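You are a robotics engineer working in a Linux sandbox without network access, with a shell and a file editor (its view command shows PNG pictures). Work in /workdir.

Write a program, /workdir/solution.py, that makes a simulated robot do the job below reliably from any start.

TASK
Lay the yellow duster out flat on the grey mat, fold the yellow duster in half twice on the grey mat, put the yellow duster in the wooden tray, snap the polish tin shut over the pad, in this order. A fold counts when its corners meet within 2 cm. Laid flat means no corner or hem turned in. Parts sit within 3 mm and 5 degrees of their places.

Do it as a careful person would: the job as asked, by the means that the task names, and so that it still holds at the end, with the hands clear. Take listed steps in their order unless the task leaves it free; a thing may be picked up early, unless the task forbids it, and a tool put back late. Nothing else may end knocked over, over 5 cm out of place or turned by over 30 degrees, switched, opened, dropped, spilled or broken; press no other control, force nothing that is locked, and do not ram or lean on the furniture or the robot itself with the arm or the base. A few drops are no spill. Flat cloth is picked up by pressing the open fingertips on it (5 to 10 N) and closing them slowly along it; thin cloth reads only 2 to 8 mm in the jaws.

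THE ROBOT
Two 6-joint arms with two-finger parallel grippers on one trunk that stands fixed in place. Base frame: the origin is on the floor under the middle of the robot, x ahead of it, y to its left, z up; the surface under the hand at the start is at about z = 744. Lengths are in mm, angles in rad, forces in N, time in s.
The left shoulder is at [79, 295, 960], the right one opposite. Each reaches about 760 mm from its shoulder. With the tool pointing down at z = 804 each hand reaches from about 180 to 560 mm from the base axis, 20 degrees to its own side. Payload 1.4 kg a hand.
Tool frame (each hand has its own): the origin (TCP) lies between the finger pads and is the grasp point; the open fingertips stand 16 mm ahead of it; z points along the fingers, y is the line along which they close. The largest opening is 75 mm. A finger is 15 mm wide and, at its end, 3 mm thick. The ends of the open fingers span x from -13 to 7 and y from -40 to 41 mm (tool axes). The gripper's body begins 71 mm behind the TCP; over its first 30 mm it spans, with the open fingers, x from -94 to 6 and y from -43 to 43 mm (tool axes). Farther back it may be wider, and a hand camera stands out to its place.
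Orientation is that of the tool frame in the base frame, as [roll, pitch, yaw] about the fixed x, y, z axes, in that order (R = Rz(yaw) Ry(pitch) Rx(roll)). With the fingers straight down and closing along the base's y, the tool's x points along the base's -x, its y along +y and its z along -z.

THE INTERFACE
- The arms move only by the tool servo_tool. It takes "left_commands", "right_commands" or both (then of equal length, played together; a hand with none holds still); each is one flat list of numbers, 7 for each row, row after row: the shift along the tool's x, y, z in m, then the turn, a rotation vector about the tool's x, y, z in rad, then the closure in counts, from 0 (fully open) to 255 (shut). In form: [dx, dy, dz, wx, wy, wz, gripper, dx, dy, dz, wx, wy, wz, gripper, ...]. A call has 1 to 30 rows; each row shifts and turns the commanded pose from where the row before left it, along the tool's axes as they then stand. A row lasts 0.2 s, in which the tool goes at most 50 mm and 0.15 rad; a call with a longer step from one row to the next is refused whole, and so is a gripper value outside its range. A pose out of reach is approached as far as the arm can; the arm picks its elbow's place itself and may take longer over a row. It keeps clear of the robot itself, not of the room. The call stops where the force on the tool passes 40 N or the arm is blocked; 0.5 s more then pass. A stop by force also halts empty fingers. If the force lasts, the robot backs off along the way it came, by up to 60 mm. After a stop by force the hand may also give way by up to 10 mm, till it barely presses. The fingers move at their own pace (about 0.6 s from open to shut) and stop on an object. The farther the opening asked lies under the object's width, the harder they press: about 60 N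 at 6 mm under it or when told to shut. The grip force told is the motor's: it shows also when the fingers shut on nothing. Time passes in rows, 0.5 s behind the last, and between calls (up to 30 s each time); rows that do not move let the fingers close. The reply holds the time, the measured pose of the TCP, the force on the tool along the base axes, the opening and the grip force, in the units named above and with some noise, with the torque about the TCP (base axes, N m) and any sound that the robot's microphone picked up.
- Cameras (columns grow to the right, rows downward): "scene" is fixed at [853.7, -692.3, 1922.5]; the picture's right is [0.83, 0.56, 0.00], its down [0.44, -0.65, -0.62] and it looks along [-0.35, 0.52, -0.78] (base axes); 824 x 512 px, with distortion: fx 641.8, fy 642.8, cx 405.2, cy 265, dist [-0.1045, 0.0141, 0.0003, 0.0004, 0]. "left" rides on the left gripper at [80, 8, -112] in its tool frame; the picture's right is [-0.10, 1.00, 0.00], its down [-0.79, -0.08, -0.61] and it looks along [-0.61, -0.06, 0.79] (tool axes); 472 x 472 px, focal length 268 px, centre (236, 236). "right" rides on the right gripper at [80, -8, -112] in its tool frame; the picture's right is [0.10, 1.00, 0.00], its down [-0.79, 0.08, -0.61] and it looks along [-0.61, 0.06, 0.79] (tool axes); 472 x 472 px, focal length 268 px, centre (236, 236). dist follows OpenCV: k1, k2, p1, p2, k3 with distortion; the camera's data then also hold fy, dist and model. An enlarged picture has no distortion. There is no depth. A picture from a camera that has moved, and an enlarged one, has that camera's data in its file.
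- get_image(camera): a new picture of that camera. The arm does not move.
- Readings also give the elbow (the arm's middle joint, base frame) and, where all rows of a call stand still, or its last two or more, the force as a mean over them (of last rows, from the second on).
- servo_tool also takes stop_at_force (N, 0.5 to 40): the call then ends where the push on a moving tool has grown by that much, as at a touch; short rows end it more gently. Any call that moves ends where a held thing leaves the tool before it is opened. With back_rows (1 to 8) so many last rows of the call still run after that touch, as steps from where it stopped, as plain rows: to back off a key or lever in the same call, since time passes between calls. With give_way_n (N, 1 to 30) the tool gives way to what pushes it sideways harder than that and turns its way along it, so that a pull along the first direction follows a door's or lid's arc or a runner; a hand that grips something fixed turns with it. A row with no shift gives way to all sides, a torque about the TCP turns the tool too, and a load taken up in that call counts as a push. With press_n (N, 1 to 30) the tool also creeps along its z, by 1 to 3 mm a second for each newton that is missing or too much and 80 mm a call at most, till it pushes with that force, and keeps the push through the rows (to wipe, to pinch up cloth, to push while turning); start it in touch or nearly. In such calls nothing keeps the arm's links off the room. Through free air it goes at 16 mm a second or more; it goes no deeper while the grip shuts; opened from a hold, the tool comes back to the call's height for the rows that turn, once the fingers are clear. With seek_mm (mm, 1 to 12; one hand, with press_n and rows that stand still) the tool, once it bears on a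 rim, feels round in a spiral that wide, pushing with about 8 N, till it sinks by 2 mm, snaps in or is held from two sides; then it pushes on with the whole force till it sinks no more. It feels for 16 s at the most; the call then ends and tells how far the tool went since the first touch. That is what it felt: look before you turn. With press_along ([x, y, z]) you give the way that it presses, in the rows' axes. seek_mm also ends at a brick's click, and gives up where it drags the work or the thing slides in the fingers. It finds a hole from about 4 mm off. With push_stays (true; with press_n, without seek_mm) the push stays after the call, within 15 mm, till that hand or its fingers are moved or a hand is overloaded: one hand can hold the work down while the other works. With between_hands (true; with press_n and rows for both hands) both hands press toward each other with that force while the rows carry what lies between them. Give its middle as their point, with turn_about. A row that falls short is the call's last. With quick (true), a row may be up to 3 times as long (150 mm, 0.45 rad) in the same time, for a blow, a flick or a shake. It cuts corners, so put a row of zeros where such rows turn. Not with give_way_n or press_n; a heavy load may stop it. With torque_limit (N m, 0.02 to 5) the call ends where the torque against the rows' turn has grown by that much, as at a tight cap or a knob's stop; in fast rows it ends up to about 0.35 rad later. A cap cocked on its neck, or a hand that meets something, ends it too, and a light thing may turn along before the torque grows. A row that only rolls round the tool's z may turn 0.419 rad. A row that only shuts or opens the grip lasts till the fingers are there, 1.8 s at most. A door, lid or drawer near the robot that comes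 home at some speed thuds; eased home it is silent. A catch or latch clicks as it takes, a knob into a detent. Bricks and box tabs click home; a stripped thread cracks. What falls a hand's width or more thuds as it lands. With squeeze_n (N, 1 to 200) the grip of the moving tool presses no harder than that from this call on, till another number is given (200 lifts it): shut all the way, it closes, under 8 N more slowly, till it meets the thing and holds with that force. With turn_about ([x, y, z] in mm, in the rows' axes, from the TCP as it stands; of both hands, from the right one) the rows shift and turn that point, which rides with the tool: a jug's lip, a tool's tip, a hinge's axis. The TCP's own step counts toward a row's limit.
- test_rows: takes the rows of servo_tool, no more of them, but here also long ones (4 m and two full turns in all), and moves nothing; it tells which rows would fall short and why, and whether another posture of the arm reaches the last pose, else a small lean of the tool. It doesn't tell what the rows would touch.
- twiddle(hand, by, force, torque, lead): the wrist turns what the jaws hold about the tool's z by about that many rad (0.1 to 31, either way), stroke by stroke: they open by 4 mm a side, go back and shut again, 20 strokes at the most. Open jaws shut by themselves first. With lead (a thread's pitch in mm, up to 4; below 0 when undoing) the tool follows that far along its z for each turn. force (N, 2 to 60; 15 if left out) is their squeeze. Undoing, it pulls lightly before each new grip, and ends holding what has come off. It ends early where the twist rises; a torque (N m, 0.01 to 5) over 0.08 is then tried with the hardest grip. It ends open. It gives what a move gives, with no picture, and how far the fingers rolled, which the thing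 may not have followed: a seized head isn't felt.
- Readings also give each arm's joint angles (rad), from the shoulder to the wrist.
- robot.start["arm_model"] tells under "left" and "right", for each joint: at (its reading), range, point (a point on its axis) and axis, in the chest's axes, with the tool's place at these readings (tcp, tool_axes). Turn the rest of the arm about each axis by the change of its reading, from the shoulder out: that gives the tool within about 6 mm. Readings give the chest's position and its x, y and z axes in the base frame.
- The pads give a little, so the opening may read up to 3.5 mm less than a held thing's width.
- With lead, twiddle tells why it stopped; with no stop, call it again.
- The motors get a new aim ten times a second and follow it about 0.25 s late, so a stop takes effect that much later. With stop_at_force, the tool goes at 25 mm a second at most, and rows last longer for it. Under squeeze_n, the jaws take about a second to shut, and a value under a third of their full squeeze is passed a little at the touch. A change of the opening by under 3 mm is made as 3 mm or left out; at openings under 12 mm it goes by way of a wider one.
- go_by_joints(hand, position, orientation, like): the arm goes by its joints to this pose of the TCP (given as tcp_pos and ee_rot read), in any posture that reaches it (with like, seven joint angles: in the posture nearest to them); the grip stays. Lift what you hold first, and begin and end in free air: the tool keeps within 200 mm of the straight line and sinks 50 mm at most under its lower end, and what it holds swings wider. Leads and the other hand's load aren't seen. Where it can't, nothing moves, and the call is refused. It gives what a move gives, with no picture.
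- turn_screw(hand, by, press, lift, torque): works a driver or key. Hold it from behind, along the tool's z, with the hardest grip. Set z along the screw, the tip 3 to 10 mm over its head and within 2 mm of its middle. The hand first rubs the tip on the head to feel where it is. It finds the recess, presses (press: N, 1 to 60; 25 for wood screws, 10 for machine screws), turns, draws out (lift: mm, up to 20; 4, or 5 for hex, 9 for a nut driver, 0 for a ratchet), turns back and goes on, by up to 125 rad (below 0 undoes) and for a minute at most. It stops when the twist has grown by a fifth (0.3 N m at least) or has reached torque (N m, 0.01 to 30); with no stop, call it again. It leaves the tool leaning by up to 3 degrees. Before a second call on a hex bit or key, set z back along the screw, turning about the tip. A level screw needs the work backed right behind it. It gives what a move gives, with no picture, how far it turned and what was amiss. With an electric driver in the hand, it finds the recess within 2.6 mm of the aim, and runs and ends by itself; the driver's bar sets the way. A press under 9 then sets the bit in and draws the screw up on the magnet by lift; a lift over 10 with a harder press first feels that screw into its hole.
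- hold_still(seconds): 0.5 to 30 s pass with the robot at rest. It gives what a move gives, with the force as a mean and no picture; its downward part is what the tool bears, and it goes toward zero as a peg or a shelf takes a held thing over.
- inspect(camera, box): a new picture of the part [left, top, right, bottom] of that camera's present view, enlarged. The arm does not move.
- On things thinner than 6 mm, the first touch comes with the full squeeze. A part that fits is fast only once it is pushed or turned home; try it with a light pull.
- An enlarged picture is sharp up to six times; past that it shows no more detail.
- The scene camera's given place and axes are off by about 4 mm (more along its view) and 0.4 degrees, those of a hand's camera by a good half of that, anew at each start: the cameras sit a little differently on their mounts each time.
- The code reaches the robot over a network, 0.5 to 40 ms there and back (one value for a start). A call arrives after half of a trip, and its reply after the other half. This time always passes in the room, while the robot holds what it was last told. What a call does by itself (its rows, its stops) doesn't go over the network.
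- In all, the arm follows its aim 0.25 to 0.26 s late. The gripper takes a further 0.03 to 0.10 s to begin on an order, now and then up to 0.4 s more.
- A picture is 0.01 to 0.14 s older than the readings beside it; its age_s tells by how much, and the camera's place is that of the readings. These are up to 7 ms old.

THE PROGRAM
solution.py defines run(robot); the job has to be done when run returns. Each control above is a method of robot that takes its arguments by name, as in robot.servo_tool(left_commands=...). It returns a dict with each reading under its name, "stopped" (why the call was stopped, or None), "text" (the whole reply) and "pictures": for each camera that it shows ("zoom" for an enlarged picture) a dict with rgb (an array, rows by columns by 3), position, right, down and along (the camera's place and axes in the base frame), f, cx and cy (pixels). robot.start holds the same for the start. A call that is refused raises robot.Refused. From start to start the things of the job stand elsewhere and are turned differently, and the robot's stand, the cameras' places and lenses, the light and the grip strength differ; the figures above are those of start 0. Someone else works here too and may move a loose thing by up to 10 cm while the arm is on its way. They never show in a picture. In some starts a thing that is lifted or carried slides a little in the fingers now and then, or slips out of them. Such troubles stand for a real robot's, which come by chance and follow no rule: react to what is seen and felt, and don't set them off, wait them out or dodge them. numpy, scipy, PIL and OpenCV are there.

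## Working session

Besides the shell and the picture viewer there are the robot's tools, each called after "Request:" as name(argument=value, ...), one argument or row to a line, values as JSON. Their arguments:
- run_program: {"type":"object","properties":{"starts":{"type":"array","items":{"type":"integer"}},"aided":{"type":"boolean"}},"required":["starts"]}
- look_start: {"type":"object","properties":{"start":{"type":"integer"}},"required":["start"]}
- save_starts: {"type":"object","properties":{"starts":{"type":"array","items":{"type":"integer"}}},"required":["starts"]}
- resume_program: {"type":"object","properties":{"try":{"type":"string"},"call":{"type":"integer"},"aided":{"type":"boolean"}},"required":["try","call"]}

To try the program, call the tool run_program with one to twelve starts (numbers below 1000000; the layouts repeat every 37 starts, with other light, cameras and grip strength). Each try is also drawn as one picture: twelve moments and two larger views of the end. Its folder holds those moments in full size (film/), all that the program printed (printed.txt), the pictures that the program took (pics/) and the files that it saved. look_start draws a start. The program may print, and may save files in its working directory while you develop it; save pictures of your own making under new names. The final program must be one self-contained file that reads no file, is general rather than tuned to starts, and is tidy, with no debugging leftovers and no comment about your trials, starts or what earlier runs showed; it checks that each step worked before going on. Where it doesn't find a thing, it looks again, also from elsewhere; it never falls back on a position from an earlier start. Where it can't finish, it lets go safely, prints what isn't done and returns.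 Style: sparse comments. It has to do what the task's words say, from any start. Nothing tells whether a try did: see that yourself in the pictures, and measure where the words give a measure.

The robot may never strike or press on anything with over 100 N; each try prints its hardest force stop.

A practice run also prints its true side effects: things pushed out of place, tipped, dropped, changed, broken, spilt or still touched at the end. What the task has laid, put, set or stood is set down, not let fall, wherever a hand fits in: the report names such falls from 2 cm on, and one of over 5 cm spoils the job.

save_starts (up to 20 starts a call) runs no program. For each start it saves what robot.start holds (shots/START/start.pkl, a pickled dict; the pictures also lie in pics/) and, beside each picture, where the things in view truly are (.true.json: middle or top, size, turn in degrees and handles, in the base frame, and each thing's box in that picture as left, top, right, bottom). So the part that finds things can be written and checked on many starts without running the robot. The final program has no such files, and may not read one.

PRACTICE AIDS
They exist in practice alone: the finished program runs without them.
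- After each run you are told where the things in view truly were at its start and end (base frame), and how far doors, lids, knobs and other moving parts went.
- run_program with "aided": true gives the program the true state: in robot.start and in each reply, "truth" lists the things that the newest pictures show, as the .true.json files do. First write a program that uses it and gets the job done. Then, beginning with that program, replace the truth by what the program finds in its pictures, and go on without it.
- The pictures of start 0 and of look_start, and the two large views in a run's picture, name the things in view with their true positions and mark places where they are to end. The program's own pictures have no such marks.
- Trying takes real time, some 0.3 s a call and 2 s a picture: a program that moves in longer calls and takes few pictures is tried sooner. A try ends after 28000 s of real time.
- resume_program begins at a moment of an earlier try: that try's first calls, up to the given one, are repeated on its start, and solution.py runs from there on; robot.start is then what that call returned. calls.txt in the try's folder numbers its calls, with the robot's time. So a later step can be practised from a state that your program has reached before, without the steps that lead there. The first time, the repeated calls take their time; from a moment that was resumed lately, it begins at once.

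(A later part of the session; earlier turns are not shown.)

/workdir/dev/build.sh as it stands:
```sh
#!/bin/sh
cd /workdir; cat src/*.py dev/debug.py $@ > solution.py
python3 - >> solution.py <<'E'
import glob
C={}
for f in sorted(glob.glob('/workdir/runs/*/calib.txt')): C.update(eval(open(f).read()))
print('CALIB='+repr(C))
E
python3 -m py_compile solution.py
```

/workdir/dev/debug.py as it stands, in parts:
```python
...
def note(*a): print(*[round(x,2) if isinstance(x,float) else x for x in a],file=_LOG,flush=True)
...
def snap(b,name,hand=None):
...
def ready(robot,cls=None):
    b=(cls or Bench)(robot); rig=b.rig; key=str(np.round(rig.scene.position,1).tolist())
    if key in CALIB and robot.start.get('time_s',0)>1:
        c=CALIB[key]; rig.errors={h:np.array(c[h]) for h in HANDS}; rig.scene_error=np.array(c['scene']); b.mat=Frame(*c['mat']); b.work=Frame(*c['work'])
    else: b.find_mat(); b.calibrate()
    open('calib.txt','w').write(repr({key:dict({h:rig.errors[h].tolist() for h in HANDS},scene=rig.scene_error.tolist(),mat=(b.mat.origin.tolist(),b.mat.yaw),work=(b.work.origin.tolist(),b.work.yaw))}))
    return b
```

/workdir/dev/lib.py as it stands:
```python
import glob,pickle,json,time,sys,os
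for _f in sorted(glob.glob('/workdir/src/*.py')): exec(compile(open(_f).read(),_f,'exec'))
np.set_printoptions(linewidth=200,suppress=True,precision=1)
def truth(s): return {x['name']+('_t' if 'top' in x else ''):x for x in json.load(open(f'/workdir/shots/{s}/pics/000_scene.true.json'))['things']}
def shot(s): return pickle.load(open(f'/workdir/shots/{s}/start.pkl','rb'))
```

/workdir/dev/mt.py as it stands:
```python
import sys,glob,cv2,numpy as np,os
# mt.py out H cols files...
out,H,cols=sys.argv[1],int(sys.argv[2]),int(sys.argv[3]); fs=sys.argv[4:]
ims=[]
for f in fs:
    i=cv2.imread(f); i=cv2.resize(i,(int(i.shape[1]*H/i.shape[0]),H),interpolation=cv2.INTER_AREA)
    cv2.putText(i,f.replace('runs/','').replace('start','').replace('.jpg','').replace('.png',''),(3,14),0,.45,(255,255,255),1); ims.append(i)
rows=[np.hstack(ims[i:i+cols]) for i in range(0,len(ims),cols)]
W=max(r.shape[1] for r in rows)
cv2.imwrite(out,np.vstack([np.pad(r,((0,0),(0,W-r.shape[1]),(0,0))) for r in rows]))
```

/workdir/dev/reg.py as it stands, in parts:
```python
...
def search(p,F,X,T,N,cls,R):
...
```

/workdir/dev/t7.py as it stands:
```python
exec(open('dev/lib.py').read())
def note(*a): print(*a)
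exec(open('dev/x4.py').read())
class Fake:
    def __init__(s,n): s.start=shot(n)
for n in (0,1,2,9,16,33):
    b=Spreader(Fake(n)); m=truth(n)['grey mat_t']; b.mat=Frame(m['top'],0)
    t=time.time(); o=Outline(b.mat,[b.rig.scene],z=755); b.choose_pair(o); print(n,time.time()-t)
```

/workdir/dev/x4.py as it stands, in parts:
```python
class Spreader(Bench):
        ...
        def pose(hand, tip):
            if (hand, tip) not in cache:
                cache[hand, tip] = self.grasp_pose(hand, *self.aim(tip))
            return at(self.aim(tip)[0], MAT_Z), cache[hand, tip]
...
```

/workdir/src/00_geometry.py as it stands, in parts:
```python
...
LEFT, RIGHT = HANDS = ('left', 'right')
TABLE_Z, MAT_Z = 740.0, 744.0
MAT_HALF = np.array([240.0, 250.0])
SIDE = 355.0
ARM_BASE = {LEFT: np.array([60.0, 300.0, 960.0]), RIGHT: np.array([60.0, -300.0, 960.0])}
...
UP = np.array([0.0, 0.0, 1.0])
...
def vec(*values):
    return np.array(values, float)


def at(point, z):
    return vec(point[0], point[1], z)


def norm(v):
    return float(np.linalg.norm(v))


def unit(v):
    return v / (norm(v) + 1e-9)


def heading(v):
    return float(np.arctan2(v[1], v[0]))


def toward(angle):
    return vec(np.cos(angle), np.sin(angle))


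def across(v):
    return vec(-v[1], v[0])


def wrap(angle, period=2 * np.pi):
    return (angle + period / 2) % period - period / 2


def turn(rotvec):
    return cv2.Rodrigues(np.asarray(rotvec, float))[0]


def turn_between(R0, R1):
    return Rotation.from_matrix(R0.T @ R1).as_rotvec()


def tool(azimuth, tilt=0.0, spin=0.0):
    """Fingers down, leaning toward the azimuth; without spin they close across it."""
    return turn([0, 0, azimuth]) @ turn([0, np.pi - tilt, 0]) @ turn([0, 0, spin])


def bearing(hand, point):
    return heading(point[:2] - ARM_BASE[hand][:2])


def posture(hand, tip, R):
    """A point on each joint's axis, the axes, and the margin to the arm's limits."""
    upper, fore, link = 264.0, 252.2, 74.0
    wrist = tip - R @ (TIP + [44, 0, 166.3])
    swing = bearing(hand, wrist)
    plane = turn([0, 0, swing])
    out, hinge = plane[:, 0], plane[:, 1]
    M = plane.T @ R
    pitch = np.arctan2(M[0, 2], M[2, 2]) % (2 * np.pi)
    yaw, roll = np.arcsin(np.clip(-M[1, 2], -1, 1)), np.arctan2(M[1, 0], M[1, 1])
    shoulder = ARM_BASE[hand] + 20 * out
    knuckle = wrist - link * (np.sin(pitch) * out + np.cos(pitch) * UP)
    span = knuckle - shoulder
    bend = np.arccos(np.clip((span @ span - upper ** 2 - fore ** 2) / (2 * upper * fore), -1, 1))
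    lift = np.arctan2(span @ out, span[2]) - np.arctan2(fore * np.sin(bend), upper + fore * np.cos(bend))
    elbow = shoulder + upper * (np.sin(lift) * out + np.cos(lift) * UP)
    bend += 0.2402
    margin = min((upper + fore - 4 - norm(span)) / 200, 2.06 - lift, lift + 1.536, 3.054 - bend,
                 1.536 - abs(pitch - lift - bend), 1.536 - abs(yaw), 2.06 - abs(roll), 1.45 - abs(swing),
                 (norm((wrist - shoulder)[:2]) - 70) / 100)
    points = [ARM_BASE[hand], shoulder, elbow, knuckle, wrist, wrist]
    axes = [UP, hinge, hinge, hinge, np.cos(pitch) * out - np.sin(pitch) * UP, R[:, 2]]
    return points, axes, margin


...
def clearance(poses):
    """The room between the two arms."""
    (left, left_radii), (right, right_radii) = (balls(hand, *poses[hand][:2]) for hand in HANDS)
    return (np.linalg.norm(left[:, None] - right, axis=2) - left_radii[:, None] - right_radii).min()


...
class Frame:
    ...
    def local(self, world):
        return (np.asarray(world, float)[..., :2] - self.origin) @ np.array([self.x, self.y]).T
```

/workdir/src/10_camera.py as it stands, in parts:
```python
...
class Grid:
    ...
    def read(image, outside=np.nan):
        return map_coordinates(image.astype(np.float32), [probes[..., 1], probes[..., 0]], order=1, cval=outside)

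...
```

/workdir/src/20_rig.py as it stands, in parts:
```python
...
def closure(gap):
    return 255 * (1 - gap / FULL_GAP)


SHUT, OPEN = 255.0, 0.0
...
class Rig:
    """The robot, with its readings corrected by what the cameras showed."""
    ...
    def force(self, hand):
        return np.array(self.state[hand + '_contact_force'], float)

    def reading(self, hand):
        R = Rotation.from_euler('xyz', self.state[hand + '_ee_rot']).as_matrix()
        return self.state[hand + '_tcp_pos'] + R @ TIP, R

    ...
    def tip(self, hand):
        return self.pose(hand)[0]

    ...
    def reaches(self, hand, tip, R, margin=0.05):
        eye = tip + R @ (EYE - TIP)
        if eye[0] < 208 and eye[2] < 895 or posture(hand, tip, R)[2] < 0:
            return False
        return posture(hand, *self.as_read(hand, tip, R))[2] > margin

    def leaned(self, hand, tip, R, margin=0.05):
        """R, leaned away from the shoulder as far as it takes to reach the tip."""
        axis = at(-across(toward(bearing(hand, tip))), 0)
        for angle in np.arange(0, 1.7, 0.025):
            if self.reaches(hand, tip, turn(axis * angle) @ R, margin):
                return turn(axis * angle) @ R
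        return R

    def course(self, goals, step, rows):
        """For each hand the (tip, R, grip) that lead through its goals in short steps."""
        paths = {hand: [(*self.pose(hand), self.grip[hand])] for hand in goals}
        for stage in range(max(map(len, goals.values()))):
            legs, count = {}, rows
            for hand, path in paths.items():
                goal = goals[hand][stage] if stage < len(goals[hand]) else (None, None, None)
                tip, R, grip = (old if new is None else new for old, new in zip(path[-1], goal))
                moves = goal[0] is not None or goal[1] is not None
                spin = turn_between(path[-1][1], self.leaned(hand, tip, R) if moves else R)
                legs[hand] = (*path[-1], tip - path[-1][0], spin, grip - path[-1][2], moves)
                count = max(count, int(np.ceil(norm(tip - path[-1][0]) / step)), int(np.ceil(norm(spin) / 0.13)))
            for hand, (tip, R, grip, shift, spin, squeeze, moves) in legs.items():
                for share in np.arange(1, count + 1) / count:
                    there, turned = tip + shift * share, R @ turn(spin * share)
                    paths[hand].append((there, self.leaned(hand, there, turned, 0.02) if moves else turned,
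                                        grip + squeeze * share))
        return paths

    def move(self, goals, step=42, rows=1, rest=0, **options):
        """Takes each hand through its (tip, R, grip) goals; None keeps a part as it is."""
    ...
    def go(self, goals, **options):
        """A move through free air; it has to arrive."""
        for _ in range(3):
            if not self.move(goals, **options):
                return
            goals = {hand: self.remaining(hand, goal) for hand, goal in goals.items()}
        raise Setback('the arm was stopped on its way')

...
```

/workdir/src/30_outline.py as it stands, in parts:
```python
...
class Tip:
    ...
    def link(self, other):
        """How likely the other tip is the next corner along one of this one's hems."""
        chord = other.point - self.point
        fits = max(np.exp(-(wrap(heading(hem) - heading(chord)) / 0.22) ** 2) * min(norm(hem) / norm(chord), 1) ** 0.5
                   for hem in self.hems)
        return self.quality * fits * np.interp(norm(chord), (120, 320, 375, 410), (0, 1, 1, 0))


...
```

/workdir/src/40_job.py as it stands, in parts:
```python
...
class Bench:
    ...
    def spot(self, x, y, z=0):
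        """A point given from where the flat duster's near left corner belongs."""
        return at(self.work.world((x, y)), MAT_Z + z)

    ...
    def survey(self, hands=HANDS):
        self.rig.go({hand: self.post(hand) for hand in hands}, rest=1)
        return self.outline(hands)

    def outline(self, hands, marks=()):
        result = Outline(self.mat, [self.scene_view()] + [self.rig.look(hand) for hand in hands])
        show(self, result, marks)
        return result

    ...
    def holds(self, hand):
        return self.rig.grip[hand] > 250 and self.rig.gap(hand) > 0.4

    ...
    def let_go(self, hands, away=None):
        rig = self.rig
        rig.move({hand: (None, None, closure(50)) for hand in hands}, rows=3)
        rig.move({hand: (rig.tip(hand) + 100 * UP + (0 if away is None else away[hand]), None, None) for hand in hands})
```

```bash
cd /workdir && for s in 0 1 2 9 16 33; do grep -E -B1 '^(pressed|pinched)' runs/012_start$s/log.txt | grep -v '^--' | python3 -c "
import sys,re
L=sys.stdin.read().split('\n')
for i in range(0,len(L)-3,4):
    a,b,c,d=L[i:i+4]
    print($s,a.split()[0],b.split()[1][0],re.sub(r'\s+',' ',b.split(None,2)[2]),re.search(r'F\[.*?\]',a).group(0),re.search(r'F\[.*?\]',c).group(0),re.sub(r'\s+',' ',d.split(None,2)[2]),c[c.rfind(' g'):][:70])
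"; done
```

```text
0 #24 r [477.2 -33.8 742.7] aim [478.2 -32.9] F[2, 1, 9] F[0, 1, 7] [478.7 -35.3 742.9] gap 0.0  g0.0
0 #29 r [471.9 -24.9 743. ] aim [472.3 -26.1] F[1, 1, 8] F[-3, 2, 14] [467.3 -21.3 745. ] gap 1.8  g1.8
0 #44 l [340.9 -39.5 751.1] aim [341.6 -38.9] F[-1, 0, 6] F[0, -1, 8] [341.9 -40. 749.3] gap 1.0  g1.0
0 #46 r [ 625.8 -156.8 742.5] aim [ 626.2 -156.9] F[-3, -2, 7] F[0, -1, 8] [ 631.8 -156. 742.9] gap 0.0  g0.0
0 #51 r [ 626.7 -148. 742.8] aim [ 626. -147.9] F[1, 0, 9] F[0, 0, 10] [ 633.1 -146.7 742.2] gap 1.9  g1.9
0 #81 l [340.4 17.9 747.7] aim [340.1 17.9] F[0, 0, 8] F[-2, 1, 8] [338.7 19.3 747.9] gap 2.2  g2.2
0 #83 r [ 557.5 -174. 740.8] aim [ 557.5 -174.7] F[-1, -1, 6] F[1, 1, 6] [ 555.3 -175.7 740.9] gap 2.5  g2.5
0 #106 l [637.1 34.1 749.5] aim [633.2 36.2] F[-3, 1, 6] F[-3, 1, 6] [643.9 30.2 749.9] gap 0.0  g0.0
0 #108 r [ 599.6 -275.7 741.7] aim [ 600.2 -276.2] F[-1, 0, 7] F[1, 0, 8] [ 601.1 -275.1 741.9] gap 1.8  g1.8
0 #113 l [633.6 26.9 749.3] aim [626.7 30. ] F[-3, 2, 7] F[-2, 1, 11] [640.3 23.6 749.4] gap 1.8  g1.8
0 #137 l [346.8 33.1 747.8] aim [347.7 32.4] F[-2, 2, 8] F[1, -2, 9] [350.6 29.8 747.9] gap 2.3  g2.3
0 #139 r [ 347.9 -279.4 745. ] aim [ 346.9 -280.3] F[-1, 0, 4] F[1, 0, 5] [ 347.1 -278.5 744.9] gap 1.4  g1.4
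1 #24 l [563.2 -29. 746.3] aim [560.5 -24.8] F[1, 1, 7] F[0, 2, 9] [565.7 -30.6 746. ] gap 2.0  g2.0
1 #26 r [ 396.9 -108.6 749.8] aim [ 396.9 -110. ] F[-1, 0, 5] F[0, 0, 6] [ 395.2 -109.7 748.1] gap 0.0  g0.0
1 #31 r [ 396.4 -101.5 749.6] aim [ 398.3 -101.1] F[0, -1, 10] F[0, -1, 8] [ 396.9 -101.3 748. ] gap 2.0  g2.0
1 #65 l [460.8 -27.1 743.7] aim [460.7 -26.4] F[1, -1, 11] F[1, 0, 8] [461.7 -28. 743.9] gap 2.4  g2.4
1 #67 r [ 611.7 -209. 745.4] aim [ 610.1 -208.1] F[-3, 0, 7] F[-2, -2, 3] [ 614.6 -207.8 747.4] gap 9.6  g9.6 stopped in row 4 (right hand): the held thing left the tool; the
1 #88 l [414.4 -5.7 853.1] aim [419.3 -9.7] F[1, 0, 0] F[0, 0, 1] [413.2 -6.3 828.8] gap 0.0  g0.0 stops so far: 1
1 #90 r [638. -89.3 865.8] aim [659.1 -66.3] F[0, 0, 1] F[-3, -1, 0] [638.8 -90. 833.5] gap 0.0  g0.0 stops so far: 1
1 #95 l [412.8 -6.9 832.2] aim [427. -14.4] F[0, 1, 1] F[0, 1, 0] [412.3 -6.9 825.6] gap 0.0  g0.0 stops so far: 1
1 #100 r [647.8 -73.9 814.6] aim [656.4 -57.7] F[-1, -2, 0] F[1, 0, 0] [647.9 -74.4 808.1] gap 0.0  g0.0 stops so far: 1
1 #114 l [416.2 -8.2 800.7] aim [418.2 -9.1] F[1, 0, 0] F[0, 1, 1] [415.9 -8.3 779. ] gap 0.0  g0.0 stops so far: 1
1 #116 r [644.5 -82.9 824.3] aim [658.7 -65.7] F[1, -1, 1] F[0, 1, 1] [646.1 -83.3 792.8] gap 0.0  g0.0 stops so far: 1
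1 #121 l [416.9 -9. 764.7] aim [425.9 -13.8] F[0, 0, 0] F[1, -1, 9] [419.3 -9.1 743.4] gap 2.0  g2.0 stops so far: 1
1 #126 r [654.3 -58.5 758.2] aim [655.9 -57.2] F[-1, -1, 0] F[0, 0, 0] [656.1 -58.8 754.8] gap 0.0  g0.0 stops so far: 1
2 #24 l [566. 52.2 745.7] aim [567.3 51.6] F[-3, 1, 7] F[-3, 1, 7] [569.7 50.9 745.6] gap 1.8  g1.8
2 #26 r [383.9 -39.6 743.8] aim [384.6 -40. ] F[-1, -2, 5] F[1, 1, 9] [385.1 -36.4 742.3] gap 3.8  g3.8
2 #62 l [326.2 17.9 743.8] aim [327.7 18.7] F[-2, 1, 7] F[1, 1, 8] [325.9 16.2 744.1] gap 2.2  g2.2
2 #64 r [ 545.8 -193.5 738.8] aim [ 546. -194.2] F[0, 0, 2] F[0, 1, 7] [ 547. -194. 738.] gap 0.0  g0.0
2 #69 r [ 535.8 -193.3 738.7] aim [ 537. -193.5] F[-1, -1, 4] F[0, 0, 8] [ 537.8 -194.4 738. ] gap 0.0  g0.0
2 #83 l [325.4 16.2 744.2] aim [325.8 18.1] F[-1, 3, 8] F[0, 1, 7] [324.9 15.2 744.2] gap 2.0  g2.0
2 #85 r [ 546.7 -192.5 738.1] aim [ 546.5 -192.7] F[-3, -1, 3] F[1, 0, 9] [ 549.2 -192.5 737.8] gap 0.0  g0.0
2 #90 r [ 538.1 -191.5 738.8] aim [ 537.5 -192.6] F[0, 0, 3] F[1, 1, 10] [ 540.3 -193.1 737.7] gap 0.0  g0.0
2 #104 l [324.3 18.1 743.9] aim [325.4 19.2] F[-1, 2, 9] F[0, 1, 8] [324.1 16.5 744. ] gap 2.0  g2.0
2 #106 r [ 551.8 -190.4 738.5] aim [ 551.4 -191.6] F[-1, 0, 5] F[-2, 0, 6] [ 551.8 -190.9 738.3] gap 0.0  g0.0
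2 #111 r [ 541.2 -190.5 739.1] aim [ 542.4 -191.6] F[0, 0, 3] F[0, 0, 10] [ 541.9 -192.2 737.3] gap 1.8  g1.8
9 #24 l [422.4 149.3 745.3] aim [422.4 149. ] F[0, 0, 6] F[0, 0, 2] [423.3 149.7 746.3] gap 5.6  g5.6 stopped in row 5 (left hand): the held thing left the tool; the 
9 #26 r [271.1 101. 748.7] aim [271.3 101.4] F[0, -1, 6] F[0, 1, 9] [274.7 104.3 748.5] gap 2.4  g2.4
9 #40 r [413.3 124.1 746.6] aim [414.4 123.6] F[0, -2, 10] F[-2, -2, 4] [416.3 125.5 747. ] gap 0.0  g0.0
9 #45 r [408.9 131.1 746.6] aim [409. 130.9] F[-2, -3, 7] F[1, 0, 12] [413.3 134.1 746.6] gap 2.1  g2.1
9 #60 l [530.3 62.4 743.4] aim [530. 63.2] F[-3, 1, 7] F[1, 0, 8] [531.9 62.3 743.8] gap 1.8  g1.8
9 #62 r [ 553.4 -140.5 744. ] aim [ 554.7 -141.3] F[0, -2, 8] F[0, -1, 9] [ 553.1 -139.1 743.8] gap 2.8  g2.8
9 #88 l [591.7 75.8 744.5] aim [592.1 75.1] F[-3, 2, 8] F[-1, 0, 7] [595.1 75. 745.4] gap 0.0  g0.0
9 #90 r [ 621. -231. 743.7] aim [ 621.1 -230.8] F[-3, -1, 9] F[-1, 0, 6] [ 624.7 -229.5 744.6] gap 2.4  g2.4
9 #95 l [587. 66. 744.3] aim [587.2 67.6] F[-5, 2, 9] F[-1, 0, 8] [594. 62.3 745.1] gap 0.0  g0.0
9 #109 l [340.3 57.6 746.4] aim [339.3 58.3] F[0, 1, 7] F[0, 1, 5] [340.8 55.5 746.7] gap 1.4  g1.4
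9 #111 r [ 346.4 -195.8 746.7] aim [ 347.6 -195.9] F[0, -2, 8] F[0, 0, 9] [ 342.7 -197.5 746.6] gap 1.4  g1.4
16 #24 l [611.8 66.1 748.1] aim [610. 67.] F[-3, 0, 7] F[-2, 1, 4] [616.2 65.9 748.2] gap 1.9  g1.9
16 #26 r [448.5 -86. 744.7] aim [450.5 -85.1] F[0, 1, 9] F[-2, -1, 5] [448.1 -87.7 744.4] gap 0.0  g0.0
16 #31 r [450.9 -75.9 746. ] aim [451.2 -76.1] F[0, -1, 11] F[-1, 0, 8] [450.7 -76.2 744.8] gap 1.9  g1.9
16 #67 l [390. 1.8 746.9] aim [389.4 2.5] F[-1, 2, 6] F[-1, 1, 6] [390.3 2.3 746.6] gap 7.0  g7.0
16 #69 r [ 573.9 -140.8 743.6] aim [ 572.6 -140.5] F[-3, -2, 5] F[-3, -1, 7] [ 573.1 -139. 743.1] gap 0.0  g0.0
16 #74 r [ 567.8 -141.4 760.1] aim [ 563.7 -142.1] F[3, 0, -1] F[2, 0, 0] [ 568.2 -142.3 755.8] gap 0.0  g0.0
16 #88 l [375.5 -4.1 746.6] aim [376.4 -4.2] F[2, 0, 10] F[0, 0, 7] [375. -5.5 747.2] gap 1.9  g1.9
16 #90 r [ 570.4 -137.8 743.5] aim [ 569.5 -137.1] F[2, 1, 8] F[-2, 0, 4] [ 572.5 -136.8 743.7] gap 0.0  g0.0
16 #95 r [ 562.6 -138.8 761.3] aim [ 560.7 -139.2] F[-2, -1, -1] F[1, 0, 0] [ 563.6 -139.9 755.3] gap 0.0  g0.0
16 #109 l [401.5 -27. 747.5] aim [400.7 -27.6] F[0, 0, 7] F[1, 0, 7] [399.9 -28.6 747.6] gap 0.0  g0.0
16 #111 r [ 573.1 -128.9 741.8] aim [ 572.6 -130.7] F[0, -1, 6] F[0, -1, 9] [ 574.2 -127.3 741.8] gap 0.0  g0.0
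16 #116 l [394.7 -35.1 747.5] aim [395.5 -35. ] F[1, 0, 7] F[-2, 0, 7] [394.6 -35.3 747.5] gap 2.2  g2.2
16 #121 r [ 562.2 -132.8 741.5] aim [ 563.9 -132.9] F[-3, -2, 6] F[-3, 0, 0] [ 564.1 -128.4 743.6] gap 7.4  g7.4 stopped in row 5 (right hand): the held thing left the tool; the
33 #24 l [468.6 -25.2 749.1] aim [469.2 -23.9] F[0, 0, 6] F[1, 0, 8] [468.9 -25.7 749.1] gap 1.7  g1.7
33 #26 r [ 378.9 -184.5 745.9] aim [ 379.4 -183.6] F[-1, 0, 4] F[-1, 0, 7] [ 379.7 -183.2 743.6] gap 0.0  g0.0
33 #31 r [ 377.5 -173.9 745.6] aim [ 378.8 -174.6] F[-2, 0, 5] F[0, 1, 9] [ 378.5 -167.3 744.5] gap 1.4  g1.4
33 #67 l [355.1 -4.7 751. ] aim [356.9 -5.6] F[0, 1, 7] F[-1, 0, 5] [356.8 -9.3 751.2] gap 3.9  g3.9
33 #69 r [ 562.2 -211.5 738.8] aim [ 562.9 -211.9] F[0, 0, 1] F[-2, 0, 6] [ 563.4 -212.2 735.7] gap 0.0  g0.0
33 #74 r [ 553.9 -210.2 737.7] aim [ 553.9 -211.9] F[0, 0, -1] F[0, 0, 10] [ 555.1 -211.2 736.1] gap 0.0  g0.0
33 #88 l [355.1 -20.1 751.5] aim [354.6 -20.2] F[-2, 1, 7] F[1, -2, 10] [359.3 -23.5 751.4] gap 2.2  g2.2
33 #90 r [ 574. -207.4 737.9] aim [ 571.1 -208. ] F[0, 0, 1] F[-1, -2, 4] [ 574.7 -206.7 736.3] gap 0.0  g0.0
33 #95 r [ 562.3 -208.2 738.1] aim [ 562.2 -206.5] F[0, 1, 0] F[1, 2, 11] [ 564. -209. 735.3] gap 0.0  g0.0
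33 #109 l [363.7 -18.3 751.5] aim [363.8 -18.5] F[-2, 2, 7] F[0, 0, 6] [366.8 -20.2 751.8] gap 2.2  g2.2
33 #111 r [ 337.6 -404.5 745. ] aim [ 338.6 -404. ] F[0, 0, 1] F[1, 0, 9] [ 337. -405.7 743.5] gap 2.8  g2.8
```

```bash
cd /workdir && cat > dev/x5.py <<'E'
def trial(b,hand,p,az,gap,roll=0,press=6,tilt=.1,rows=6):
    rig=b.rig
    R=tool(az,tilt)@turn([np.radians(roll),0,0])
    rig.move({hand:[(at(p,MAT_Z+22),R,closure(gap)),(at(p,MAT_Z+4),R,closure(gap))]},step=45)
    down=[round(float(v),3) for v in -UP@rig.pose(hand)[1]]
    rig.move({hand:(None,None,None)},rows=5,press_n=press,press_along=down)
    z=rig.tip(hand)[2]; f=rig.force(hand)[2]; r=np.degrees(rig.pose(hand)[1][2,1]); tq=np.array(rig.state[hand+'_torque'])@rig.pose(hand)[1][:,0]
    rig.move({hand:(None,None,SHUT)},rows=rows,press_n=press,press_along=down)
    if rig.gap(hand)>5: rig.move({hand:(None,None,SHUT)})
    note('TRIAL',hand,p,'az',az,'gap',gap,'roll',roll,'press',press,'tilt',tilt,'rows',rows,'| z',float(z),'f',float(f),'yz',float(r),'tq',float(tq),'=>',rig.gap(hand))
    rig.move({hand:[(None,None,closure(gap)),(rig.tip(hand)+22*UP,None,None)]})
def main(robot):
    b=ready(robot); rig=b.rig
    rig.go({LEFT:(vec(330,300,1050),tool(0,.2),OPEN),RIGHT:(vec(450,-200,820),tool(0,.1),OPEN)})
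    P=itertools.cycle([vec(x,y) for y in (-215,-120,-25) for x in (410,450,490,530)])
    for gap in (30,45):
        for roll in (-4,-2,0,2,4): trial(b,RIGHT,next(P),0,gap,roll)
    for press in (3,11):
        for roll in (-2,0,2): trial(b,RIGHT,next(P),0,30,roll,press)
    for roll in (-2,0,2): trial(b,RIGHT,next(P),0,30,roll,tilt=.45)
    for roll in (-4,4): trial(b,RIGHT,next(P),0,70,roll)
    snap(b,'end')
E
dev/build.sh dev/x5.py; tail -2 runs/012_start2/calls.txt | cut -c1-200
```

```text
126 174.6 s get_image
127 174.6 s get_image
```

Request:
resume_program(
  try="012_start2",
  call=127,
  aided=true,
)

```text
start 2: the program ran to its end; ended at 358 s after 88 calls; force stops 0; side effects: none; picture: runs/013_start2/film.png
truly, at the start (base frame, mm): yellow duster middle [457.0, -2.0, 767.0], its own corners [[429.0, 36.0, 748.0], [360.0, -41.0, 756.0], [452.0, -18.0, 803.0], [579.0, 76.0, 747.0]], 26% lying open; grey mat top [545.0, -125.0, 744.0], turned -90.0 degrees; wooden tray top [560.0, 270.0, 746.0], turned -90.0 degrees; polish tin middle [365.0, 301.0, 763.0], turned 13.0 degrees; round pad middle [383.0, 193.0, 748.0], turned -48.0 degrees; polish tin lid middle [382.0, 429.0, 746.0], turned 132.0 degrees; wooden tray middle [560.0, 270.0, 755.0], turned -90.0 degrees
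truly, at the end (base frame, mm): yellow duster middle [463.0, -115.0, 749.0], its own corners [[640.0, 20.0, 745.0], [597.0, -274.0, 745.0], [388.0, -280.0, 747.0], [383.0, 56.0, 745.0]], 67% lying open; grey mat top [545.0, -125.0, 744.0], turned -90.0 degrees; wooden tray top [560.0, 270.0, 746.0], turned -90.0 degrees; polish tin middle [365.0, 301.0, 763.0], turned 13.0 degrees; round pad middle [383.0, 193.0, 748.0], turned -48.0 degrees; polish tin lid middle [382.0, 429.0, 746.0], turned 132.0 degrees; wooden tray middle [560.0, 270.0, 755.0], turned -90.0 degrees
```

```bash
cd /workdir; ls runs | tail -1; grep -E '^(TRIAL|Trace|.*Error)' runs/013*/log.txt
```

```text
013_start2
TRIAL right [ 410. -215.] az 0 gap 30 roll -4 press 6 tilt 0.1 rows 6 | z 742.42 f 9.1 yz 3.93 tq 0.18 => 0.0
TRIAL right [ 450. -215.] az 0 gap 30 roll -2 press 6 tilt 0.1 rows 6 | z 741.21 f 2.6 yz 1.76 tq 0.06 => 0.0
TRIAL right [ 490. -215.] az 0 gap 30 roll 0 press 6 tilt 0.1 rows 6 | z 739.62 f 3.0 yz -0.17 tq 0.03 => 1.4
TRIAL right [ 530. -215.] az 0 gap 30 roll 2 press 6 tilt 0.1 rows 6 | z 740.02 f 0.5 yz -1.47 tq -0.03 => 0.0
TRIAL right [ 410. -120.] az 0 gap 30 roll 4 press 6 tilt 0.1 rows 6 | z 741.53 f 6.7 yz -3.39 tq -0.11 => 0.0
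TRIAL right [ 450. -120.] az 0 gap 45 roll -4 press 6 tilt 0.1 rows 6 | z 741.39 f 6.6 yz 3.96 tq 0.17 => 8.0
TRIAL right [ 490. -120.] az 0 gap 45 roll -2 press 6 tilt 0.1 rows 6 | z 741.03 f 0.7 yz 1.81 tq -0.03 => 1.8
TRIAL right [ 530. -120.] az 0 gap 45 roll 0 press 6 tilt 0.1 rows 6 | z 739.03 f 1.3 yz -0.11 tq 0.01 => 2.2
TRIAL right [410. -25.] az 0 gap 45 roll 2 press 6 tilt 0.1 rows 6 | z 741.17 f 5.6 yz -1.92 tq -0.11 => 0.0
TRIAL right [450. -25.] az 0 gap 45 roll 4 press 6 tilt 0.1 rows 6 | z 741.1 f 6.6 yz -3.37 tq -0.15 => 1.8
TRIAL right [490. -25.] az 0 gap 30 roll -2 press 3 tilt 0.1 rows 6 | z 745.04 f 1.0 yz 2.44 tq -0.0 => 0.0
TRIAL right [530. -25.] az 0 gap 30 roll 0 press 3 tilt 0.1 rows 6 | z 745.03 f 1.2 yz 3.42 tq 0.01 => 0.0
TRIAL right [ 410. -215.] az 0 gap 30 roll 2 press 3 tilt 0.1 rows 6 | z 748.38 f 0.0 yz -2.19 tq 0.05 => 0.0
TRIAL right [ 450. -215.] az 0 gap 30 roll -2 press 11 tilt 0.1 rows 6 | z 739.6 f 11.9 yz 1.84 tq 0.19 => 4.0
TRIAL right [ 490. -215.] az 0 gap 30 roll 0 press 11 tilt 0.1 rows 6 | z 738.03 f 11.0 yz 0.12 tq 0.05 => 1.6
TRIAL right [ 530. -215.] az 0 gap 30 roll 2 press 11 tilt 0.1 rows 6 | z 737.75 f 11.2 yz -1.7 tq -0.15 => 0.0
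TRIAL right [ 410. -120.] az 0 gap 30 roll -2 press 6 tilt 0.45 rows 6 | z 745.19 f 10.9 yz 2.16 tq 0.24 => 0.0
TRIAL right [ 450. -120.] az 0 gap 30 roll 0 press 6 tilt 0.45 rows 6 | z 743.35 f 11.7 yz -0.04 tq -0.04 => 1.8
TRIAL right [ 490. -120.] az 0 gap 30 roll 2 press 6 tilt 0.45 rows 6 | z 742.45 f 10.3 yz -1.64 tq -0.14 => 2.4
TRIAL right [ 530. -120.] az 0 gap 70 roll -4 press 6 tilt 0.1 rows 6 | z 741.23 f 7.0 yz 4.45 tq 0.3 => 3.2
TRIAL right [410. -25.] az 0 gap 70 roll 4 press 6 tilt 0.1 rows 6 | z 743.21 f 6.5 yz -4.41 tq -0.24 => 2.6
```

```bash
cd /workdir && ls runs/012_start0/pics | tail -30 | tr '\n' ' '; python3 dev/mt.py view/a.jpg 520 3 runs/012_start0/v{11,15,19}.jpg runs/012_start2/v13.jpg runs/012_start9/v{09,15}.jpg runs/012_start0/v{09,13,17}.jpg
```

```text
121_left.json 121_left.png 122_right.json 122_right.png 142_zoom.json 142_zoom.png 144_zoom.json 144_zoom.png 151_zoom.json 151_zoom.png 152_left.json 152_left.png 153_right.json 153_right.png 155_zoom.json 155_zoom.png 156_left.json 156_left.png 157_right.json 157_right.png 172_zoom.json 172_zoom.png 174_zoom.json 174_zoom.png 182_zoom.json 182_zoom.png 183_left.json 183_left.png 184_right.json 184_right.png 
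```

View /workdir/view/a.jpg

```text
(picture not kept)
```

```bash
cd /workdir && grep -E '#(6[6-9]|7[0-2]|8[1-7]) ' runs/012_start1/log.txt | cut -c1-420; echo; grep -E -A3 '#(27|28|29) ' runs/012_start9/log.txt | cut -c1-300; grep -E '#7[1-4] ' runs/012_start16/log.txt | cut -c1-400; cat runs/012*/log.txt | grep -o 'hand out of reach.*' | cut -c1-260 | sort | uniq -c | sort -rn | head -8
```

```text
  #66 servo_tool t=83.8 w=331 6 {'press_n': 6} l[467, -27, 763] F[1, 0, 8] g2.4
  #67 servo_tool t=85.3 w=337 5 {'press_n': 6} r[619, -205, 766] F[-3, 0, 7] g30.0
  #68 servo_tool t=87.4 w=343 6 {'press_n': 6} r[622, -203, 768] F[-2, -2, 3] g9.6 stopped in row 4 (right hand): the held thing left the tool; the commanded pose is now the measured one
  #69 servo_tool t=90.4 w=356 12  l[538, -1, 1147] F[-2, 2, -1] g2.0 r[533, -233, 1164] F[2, 1, 2] g0.0
  #71 servo_tool t=91.4 w=361 9 {'quick': True} l[539, -1, 1176] F[-1, 0, -1] g2.0 r[534, -233, 1192] F[-2, -1, -1] g0.0 left hand out of reach, approached as far as the arm can: row 1 (row 1: the arm can't take that pose from this posture; short by 68.0 mm and 0.0 rad) right hand out of reach, approached as far as the arm can: row 1 (row 1: the arm can't take that pose from this posture; short by 69.0 mm and 0.0 rad
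  #81 servo_tool t=107.9 w=406 18  l[417, -1, 933] F[1, -1, 0] g72.8 r[614, -94, 932] F[1, -1, 1] g75.2 left hand out of reach, approached as far as the arm can: row 14 (row 14: the arm would meet the other arm; short by 10.0 mm and 0.07 rad) right hand out of reach, approached as far as the arm can: row 14 (row 14: the arm would meet the other arm; short by 15.0 mm and 0.017 rad) stops so far: 1 stopped in row 15 (l
  #82 servo_tool t=108.6 w=407 6  l[421, -3, 929] F[1, -1, 0] g72.8 r[628, -82, 926] F[-4, -2, 0] g75.2 left hand out of reach, approached as far as the arm can: row 1 (row 1: the arm would meet the other arm; short by 7.0 mm and 0.052 rad) stops so far: 1
VIEW 10 #85 t=109 A=0.26 corners [[528, -87, 751], [709, 24, 745], [705, -38, 747], [496, -15, 785]] open 0.27 top 797.0
  #86 servo_tool t=110.5 w=411 6  l[421, -3, 906] F[0, 0, 0] g67.6 r[631, -80, 911] F[-3, -1, 0] g68.0 right hand out of reach, approached as far as the arm can: row 1 (row 1: the arm would meet the other arm; short by 5.0 mm and 0.0 rad) stops so far: 1
  #87 servo_tool t=111.8 w=412 6  l[421, -3, 883] F[0, 0, 1] g29.6 r[633, -79, 905] F[0, 0, 0] g30.0 right hand out of reach, approached as far as the arm can: row 1 (row 1: the arm would meet the other arm; short by 18.0 mm and 0.0 rad) stops so far: 1

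  #27 servo_tool t=31.8 w=104 6 {'press_n': 6} r[274, 98, 765] F[0, 1, 9] g2.4
pinched right [274.7 104.3 748.5] gap 2.4
azimuths {'left': -0.154980875367297, 'right': -1.3} turned 1.27
SETBACK the way is out of the right arm's reach
  #28 servo_tool t=34.6 w=118 3  l[429, 143, 766] F[0, 0, 0] g50.4 r[274, 98, 767] F[0, 0, 0] g49.3
  #29 servo_tool t=35.7 w=124 3  l[426, 144, 863] F[0, 0, -1] g50.4 r[272, 96, 858] F[0, 0, -1] g49.3
  #30 servo_tool t=39.9 w=127 18  l[294, 35, 1096] F[0, 0, -1] g73.1 r[312, -246, 1077] F[0, 0, 0] g73.5
VIEW 3 #33 t=40 A=0.23 corners [[301, 181, 745], [282, 63, 747], [379, 177, 781], [417, 276, 750]] open 0.24 top 799.0
tips 
  #71 servo_tool t=104.1 w=372 2  r[575, -138, 779] F[0, 0, 0] g40.3
  #72 servo_tool t=108.2 w=383 24  r[562, -138, 795] F[-1, 0, 0] g40.3 right hand out of reach, approached as far as the arm can: row 18 (row 18: the arm would meet the other arm; short by 1.0 mm and 0.122 rad)
  #73 servo_tool t=109.0 w=386 7  r[562, -138, 795] F[-1, 0, -1] g40.3 right hand out of reach, approached as far as the arm can: row 1 (row 1: the arm would meet the other arm; short by 4.0 mm and 0.122 rad)
  #74 servo_tool t=110.7 w=391 5 {'press_n': 8} r[563, -138, 780] F[3, 0, -1] g40.3
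      2 hand out of reach, approached as far as the arm can: row 18 (row 18: the arm would meet the other arm; short by 1.0 mm and 0.122 rad)
      2 hand out of reach, approached as far as the arm can: row 1 (row 1: the arm would meet the robot's body; short by 0.0 mm and 0.0 rad) stops so far: 1
      2 hand out of reach, approached as far as the arm can: row 1 (row 1: the arm would meet the other arm; short by 4.0 mm and 0.122 rad)
      2 hand out of reach, approached as far as the arm can: row 1 (row 1: the arm can't take that pose from this posture; short by 65.0 mm and 0.0 rad) right hand out of reach, approached as far as the arm can: row 1 (row 1: joint 4 at its end (1 is at the shoulder);
      2 hand out of reach, approached as far as the arm can: row 1 (row 1: the arm can't take that pose from this posture; short by 62.0 mm and 0.0 rad) right hand out of reach, approached as far as the arm can: row 1 (row 1: joint 4 at its end (1 is at the shoulder);
      2 hand out of reach, approached as far as the arm can: row 1 (row 1: the arm can't take that pose from this posture; short by 55.0 mm and 0.0 rad) right hand out of reach, approached as far as the arm can: row 1 (row 1: joint 4 at its end (1 is at the shoulder);
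      2 hand out of reach, approached as far as the arm can: row 1 (row 1: the arm can't take that pose from this posture; short by 0.0 mm and 0.07 rad)
      1 hand out of reach, approached as far as the arm can: row 3 (row 3: the arm would meet the other arm; short by 19.0 mm and 0.035 rad) stops so far: 1
```

```bash
cd /workdir && python3 - <<'E'
p='src/00_geometry.py'; s=open(p).read()
s=s.replace('''def posture(hand, tip, R):''','''def attitude(hand, tip, R):
    """R as a lean (a level rotation vector) and an azimuth within half a turn of the arm's bearing."""
    lean = unit(np.cross(-UP, R[:, 2])) * np.arccos(np.clip(-R[2, 2], -1, 1))
    ahead = bearing(hand, tip)
    return vec(lean[0], lean[1], ahead + wrap(heading(-turn(-lean) @ R[:, 0]) - ahead))


def from_attitude(angles):
    return turn(at(angles, 0)) @ tool(angles[2])


def posture(hand, tip, R):''')
s=s.replace('''def tool(azimuth, tilt=0.0, spin=0.0):
    """Fingers down, leaning toward the azimuth; without spin they close across it."""
    return turn([0, 0, azimuth]) @ turn([0, np.pi - tilt, 0]) @ turn([0, 0, spin])''','''def tool(azimuth, tilt=0.0):
    """Fingers down, leaning toward the azimuth and closing across it."""
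    return turn([0, 0, azimuth]) @ turn([0, np.pi - tilt, 0])''')
s=s.replace("SIDE = 355.0","LONG, SHORT = 350.0, 327.0\nSIDE = (LONG * SHORT) ** 0.5")
open(p,'w').write(s)
p='src/20_rig.py'; s=open(p).read()
a=s.index("                spin = turn_between(path[-1][1]"); b=s.index("        return paths")
s=s[:a]+'''                start = attitude(hand, *path[-1][:2])
                spin = attitude(hand, tip, self.leaned(hand, tip, R) if moves else R) - start
                legs[hand] = (path[-1][0], start, path[-1][2], tip - path[-1][0], spin, grip - path[-1][2], moves)
                count = max(count, int(np.ceil(norm(tip - path[-1][0]) / step)), int(np.ceil(norm(spin) / 0.13)))
            for hand, (tip, start, grip, shift, spin, squeeze, moves) in legs.items():
                for share in np.arange(1, count + 1) / count:
                    there, turned = tip + shift * share, from_attitude(start + spin * share)
                    paths[hand].append((there, self.leaned(hand, there, turned, 0.02) if moves else turned,
                                        grip + squeeze * share))
'''+s[b:]
s=s.replace('''    def reading(self, hand):''','''    def torque(self, hand):
        return np.array(self.state[hand + '_torque'], float)

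    def reading(self, hand):''')
open(p,'w').write(s)
E
cat > dev/x6.py <<'E'
import random
class Pinch:
    """Where the inner finger bears, the way from it to the outer one, and the gap between them."""
    def __init__(s, inner, out, gap, slide, name): s.inner, s.out, s.gap, s.slide, s.name = inner, out, gap, slide, name; s.centre = inner + out * gap / 2

def plan_pinch(tip, other, v):
    if v == 'G' or tip.quality < .55:
        return Pinch(tip.point + 48 * tip.inward, -tip.inward, 44, 1, 'G')
    if v == 'D': return Pinch(tip.point + 28 * tip.inward, -tip.inward, 34, 1, v)
    sign = 1 if across(tip.inward) @ (other - tip.point) > 0 else -1
    along, side = (toward(heading(tip.inward) + k * sign * tip.angle / 2) for k in (1, -1))
    inner, gap, slide = {'A': (41, 36, 1), 'B': (32, 40, 1), 'C': (32, 40, 0), 'E': (41, 36, 0)}[v]
    return Pinch(tip.point + 8 * side + inner * along, -along, gap, slide, v)

class Spreader(Bench):
    def on_mat(self, point):
        return (abs(self.mat.local(point)) < MAT_HALF - [8, 15]).all()

    def pinch_pose(self, hand, pinch, near=None, play=.45):
        rig, tip = self.rig, at(pinch.centre, MAT_Z)
        square = heading(pinch.out) + np.pi / 2
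        near = bearing(hand, tip) / 2 if near is None else near
        options = [(square + flip + swing, tilt, 1.5 * abs(swing) + abs(tilt - 0.1) + 0.5 * abs(wrap(square + flip + swing - near)))
                   for flip in (0, np.pi) for swing in np.linspace(-play, play, 7) for tilt in np.arange(-0.3, 0.66, 0.05)]
        for azimuth, tilt, _ in sorted(options, key=lambda option: option[2]):
            R = tool(azimuth, tilt)
            if rig.reaches(hand, tip, R) and rig.reaches(hand, tip + 60 * UP, R, 0.02):
                return tip + at(toward(azimuth), 0) * 4 * np.sign(tilt), R

    def choose_pair(self, outline, v):
        tips = [t for t in outline.tips() if self.on_mat(t.point + 15 * t.inward)]
        def merit(pair):
            a, b = pair
            return a.quality + b.quality + a.link(b) + b.link(a) + 0.5 * min(norm(a.point - b.point) / 340, 1) + 0.1 * unit(a.point - b.point)[1]
        pairs = [p for p in itertools.permutations(tips, 2) if norm(p[0].point - p[1].point) > 170 and unit(p[0].point - p[1].point)[1] > -0.15]
        for a, b in sorted(pairs, key=merit, reverse=True)[:40]:
            for w in (v, 'G'):
                poses = {LEFT: self.pinch_pose(LEFT, plan_pinch(a, b.point, w)), RIGHT: self.pinch_pose(RIGHT, plan_pinch(b, a.point, w))}
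                if all(poses.values()) and clearance(poses) > 35:
                    note('pair', a.point, b.point, 'q', float(a.quality), float(b.quality), 'merit', float(merit((a, b))), 'clear', float(clearance(poses)), w)
                    return {LEFT: a, RIGHT: b}, w

    def press(self, hand, goal=(None, None, None), rows=5, force=8):
        down = [round(float(v), 3) for v in -UP @ self.rig.pose(hand)[1]]
        return self.rig.move({hand: goal}, rows=rows, press_n=force, press_along=down)

    def nip(self, hand, pinch, pose):
        rig = self.rig; tip, R = pose
        for height in (30, 5):
            rig.move({hand: (tip + height * UP, R, closure(pinch.gap))}, step=30)
        self.press(hand); log = []; last = 0
        for _ in range(5):
            f = rig.force(hand)[2]; R = rig.pose(hand)[1]
            tq = rig.torque(hand) @ R[:, 0] / max(f, 6) / (pinch.gap / 2 + 3) * 1000
            log.append(f'{f:.0f}N {tq:.1f} {np.degrees(R[2,1]):.1f}deg z{rig.tip(hand)[2]:.0f}')
            if f < 4 and len(log) < 2: self.press(hand, rows=4); continue
            if abs(tq) < .5: break
            step = .022 * np.sign(tq) * (.5 if last * tq < 0 else 1)
            self.press(hand, (None, R @ turn([step, 0, 0]), None), rows=2)
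            if last * tq < 0: break
            last = tq
        err = (rig.tip(hand) - tip)[:2]
        R = rig.pose(hand)[1]; way = at(R[:2, 1] * np.sign(R[:2, 1] @ -pinch.out), 0)
        self.press(hand, (rig.tip(hand) + way * pinch.gap / 2 * pinch.slide, None, SHUT), rows=7)
        if rig.grip[hand] < SHUT or rig.gap(hand) > 4: rig.move({hand: (None, None, SHUT)})
        note('NIP', hand, pinch.name, '=>', rig.gap(hand), 'at', tip[:2], 'err', err, 'slid', float((rig.tip(hand) - tip) @ way), log)
        self.held[hand] = (pinch, np.sign(R[:2, 1] @ pinch.out))

    def take(self, pair, v, others=None):
        rig = self.rig; self.held = {}
        others = others or {LEFT: pair[RIGHT].point, RIGHT: pair[LEFT].point}
        poses = {h: self.pinch_pose(h, plan_pinch(t, others[h], v)) for h, t in pair.items()}
        rig.go({h: [(p + 130 * UP, R, OPEN), (p + 70 * UP, R, OPEN)] for h, (p, R) in poses.items()}, rest=1)
        tips = self.outline(list(pair), [t.point for t in pair.values()]).tips()
        for h in pair:
            for attempt in range(3):
                near = min(tips, key=lambda t: norm(t.point - pair[h].point))
                if norm(near.point - pair[h].point) > 30: near = pair[h]
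                near.quality = pair[h].quality
                pinch = plan_pinch(near, others[h], v if attempt == 0 else random.choice('ABCDE') if attempt == 1 else 'G')
                pose = self.pinch_pose(h, pinch, attitude(h, *rig.pose(h))[2]) or poses[h]
                self.nip(h, pinch, pose); snap(self, f'{pinch.name} {rig.gap(h)}', h)
                if self.holds(h): break
                rig.move({h: [(rig.tip(h) + 20 * UP, None, None), (pose[0] + 70 * UP, None, OPEN)]}, rest=1)
                tips = self.outline([h], [pair[h].point]).tips()
            else: return False
        return True

    def stretch(self, most):
        rig = self.rig
        while True:
            span = rig.tip(RIGHT) - rig.tip(LEFT)
            pull = (rig.force(LEFT) - rig.force(RIGHT)) @ unit(span) / 2
            if pull > 3 or norm(span) > most or not all(map(self.holds, HANDS)):
                note('stretch', norm(span), float(pull))
                return norm(span) - 2 * max(pull - 1, 0)
            rig.move({RIGHT: (rig.tip(RIGHT) + (20 if pull < 1.3 else 10) * unit(span), None, None)})

    def set_down(self, hands):
        rig = self.rig
        rig.move({h: (None, None, None) for h in hands}, rows=4, press_n=4)
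        rig.move({h: (rig.tip(h) + at(rig.pose(h)[1][:, 1], 0) * self.held[h][1] * self.held[h][0].gap / 2, None, closure(self.held[h][0].gap)) for h in hands}, rows=6, press_n=4)
        note('opened', *[rig.tip(h) for h in hands])
        rig.move({h: (rig.tip(h) + 90 * UP, None, None) for h in hands})

    def spread(self, pair, v):
        rig = self.rig
        if not self.take(pair, v):
            note('MISSED'); self.let_go(HANDS); return
        line = rig.tip(LEFT) - rig.tip(RIGHT); D = norm(line)
        turned = wrap(self.work.yaw + np.pi / 2 - heading(line))
        az = {h: float(np.clip(attitude(h, *rig.pose(h))[2] + turned, *lim)) for h, lim in ((LEFT, (-1.6, 0.9)), (RIGHT, (-1.3, 1.5)))}
        note('azimuths', az, 'turned', turned)
        def both(x, z, D):
            y = min(-35, (D - 430) * 0.5) if D < 430 else 0
            y = max(y, -45)
            return {LEFT: (self.spot(x, y, z), tool(az[LEFT]), None), RIGHT: (self.spot(x, y - D, z), tool(az[RIGHT]), None)}
        def path(*stops): return {h: [s[h] for s in stops] for h in HANDS}
        X = self.work.origin[0]
        rig.go(path({h: (rig.tip(h) + 100 * UP, None, None) for h in HANDS}, both(540 - X, 370, D - 5)))
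        D = self.stretch(450); snap(self, 'taut')
        H = float(np.interp(D, (320, 440), (345, 260)))
        rig.go(path(both(715 - X, H + 40, D)), rest=2)
        rig.go(path(both(690 - X, H - 10, D), both(520 - X, H - 130, D), both(40, 45, D), both(22, 6, D)), step=38)
        self.set_down(HANDS)

    def drag(self, outline):
        rig = self.rig
        shift = self.spot(150, -130)[:2] - outline.centre
        tips = [t for t in outline.tips() if self.on_mat(t.point + 15 * t.inward) and self.pinch_pose(RIGHT, plan_pinch(t, None, 'G'))]
        tip = max(tips, key=lambda t: t.point @ unit(shift))
        rig.go({LEFT: (vec(330, 300, 1050), tool(0, .2), OPEN)})
        if self.take({RIGHT: tip}, 'G', {RIGHT: outline.centre}):
            start = rig.tip(RIGHT); end = start + at(shift + 60 * unit(shift), 0)
            rig.go({RIGHT: [(start + 60 * UP, None, None), (end + 60 * UP, None, None), (end + 10 * UP, None, None)]})
        self.let_go([RIGHT])

def main(robot):
    b = ready(robot, Spreader); k = 0; random.seed(str(b.mat.origin))
    while True:
        o = b.survey(); note('SURVEY')
        if _S['time'] > 175: break
        choice = b.choose_pair(o, random.choice('ABCDE'))
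        try:
            if choice: b.spread(*choice)
            else: note('NO PAIR'); b.drag(o)
        except Setback as e: note('SETBACK', e); b.let_go(HANDS)
E
dev/build.sh dev/x6.py; sed -i 's/x4.py/x6.py/; s/choose_pair(o)/choose_pair(o,"A")/' dev/t7.py; python3 dev/t7.py; python3 - <<'E'
exec(open('/workdir/dev/lib.py').read())
class F:
    def __init__(s): s.start=shot(0)
r=Rig(F())
p=r.course({LEFT:[(vec(400,50,900),tool(-2.3,.3),0),(vec(400,50,900),tool(1.0,.3),0)]},42,1)[LEFT]
print(len(p),[round(attitude(LEFT,t,R)[2],1) for t,R,_ in p][::4], np.abs(p[-1][1]-tool(1.0,.3)).max())
E
```

```text
0 0.07675385475158691
pair [585.  -35.2] [360.3 -98. ] q 0.05641922239479785 7.897723918389871e-06 merit 0.42643488651875067 clear 57.05397075172485 A
1 0.13976573944091797
pair [580.6  70.8] [371.6 -57.1] q 0.8926474646606819 0.45 merit 1.8887395397990694 clear 47.82226977912032 A
2 0.05843925476074219
9 0.047594547271728516
pair [628.8  73.9] [ 502.  -117.3] q 0.7749219879393019 0.5873613261350249 merit 1.78320774347854 clear 58.63589904249562 A
16 0.06952643394470215
pair [453.   24.6] [ 383.  -208.9] q 0.721995662213821 0.45 merit 1.6408143408606366 clear 58.48427311163087 G
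33 0.05664944648742676
45 [np.float64(-0.0), np.float64(-0.5), np.float64(-1.0), np.float64(-1.5), np.float64(-2.0), np.float64(-2.0), np.float64(-1.5), np.float64(-1.0), np.float64(-0.5), np.float64(-0.0), np.float64(0.5), np.float64(1.0)] 9.698182257267263e-10
```

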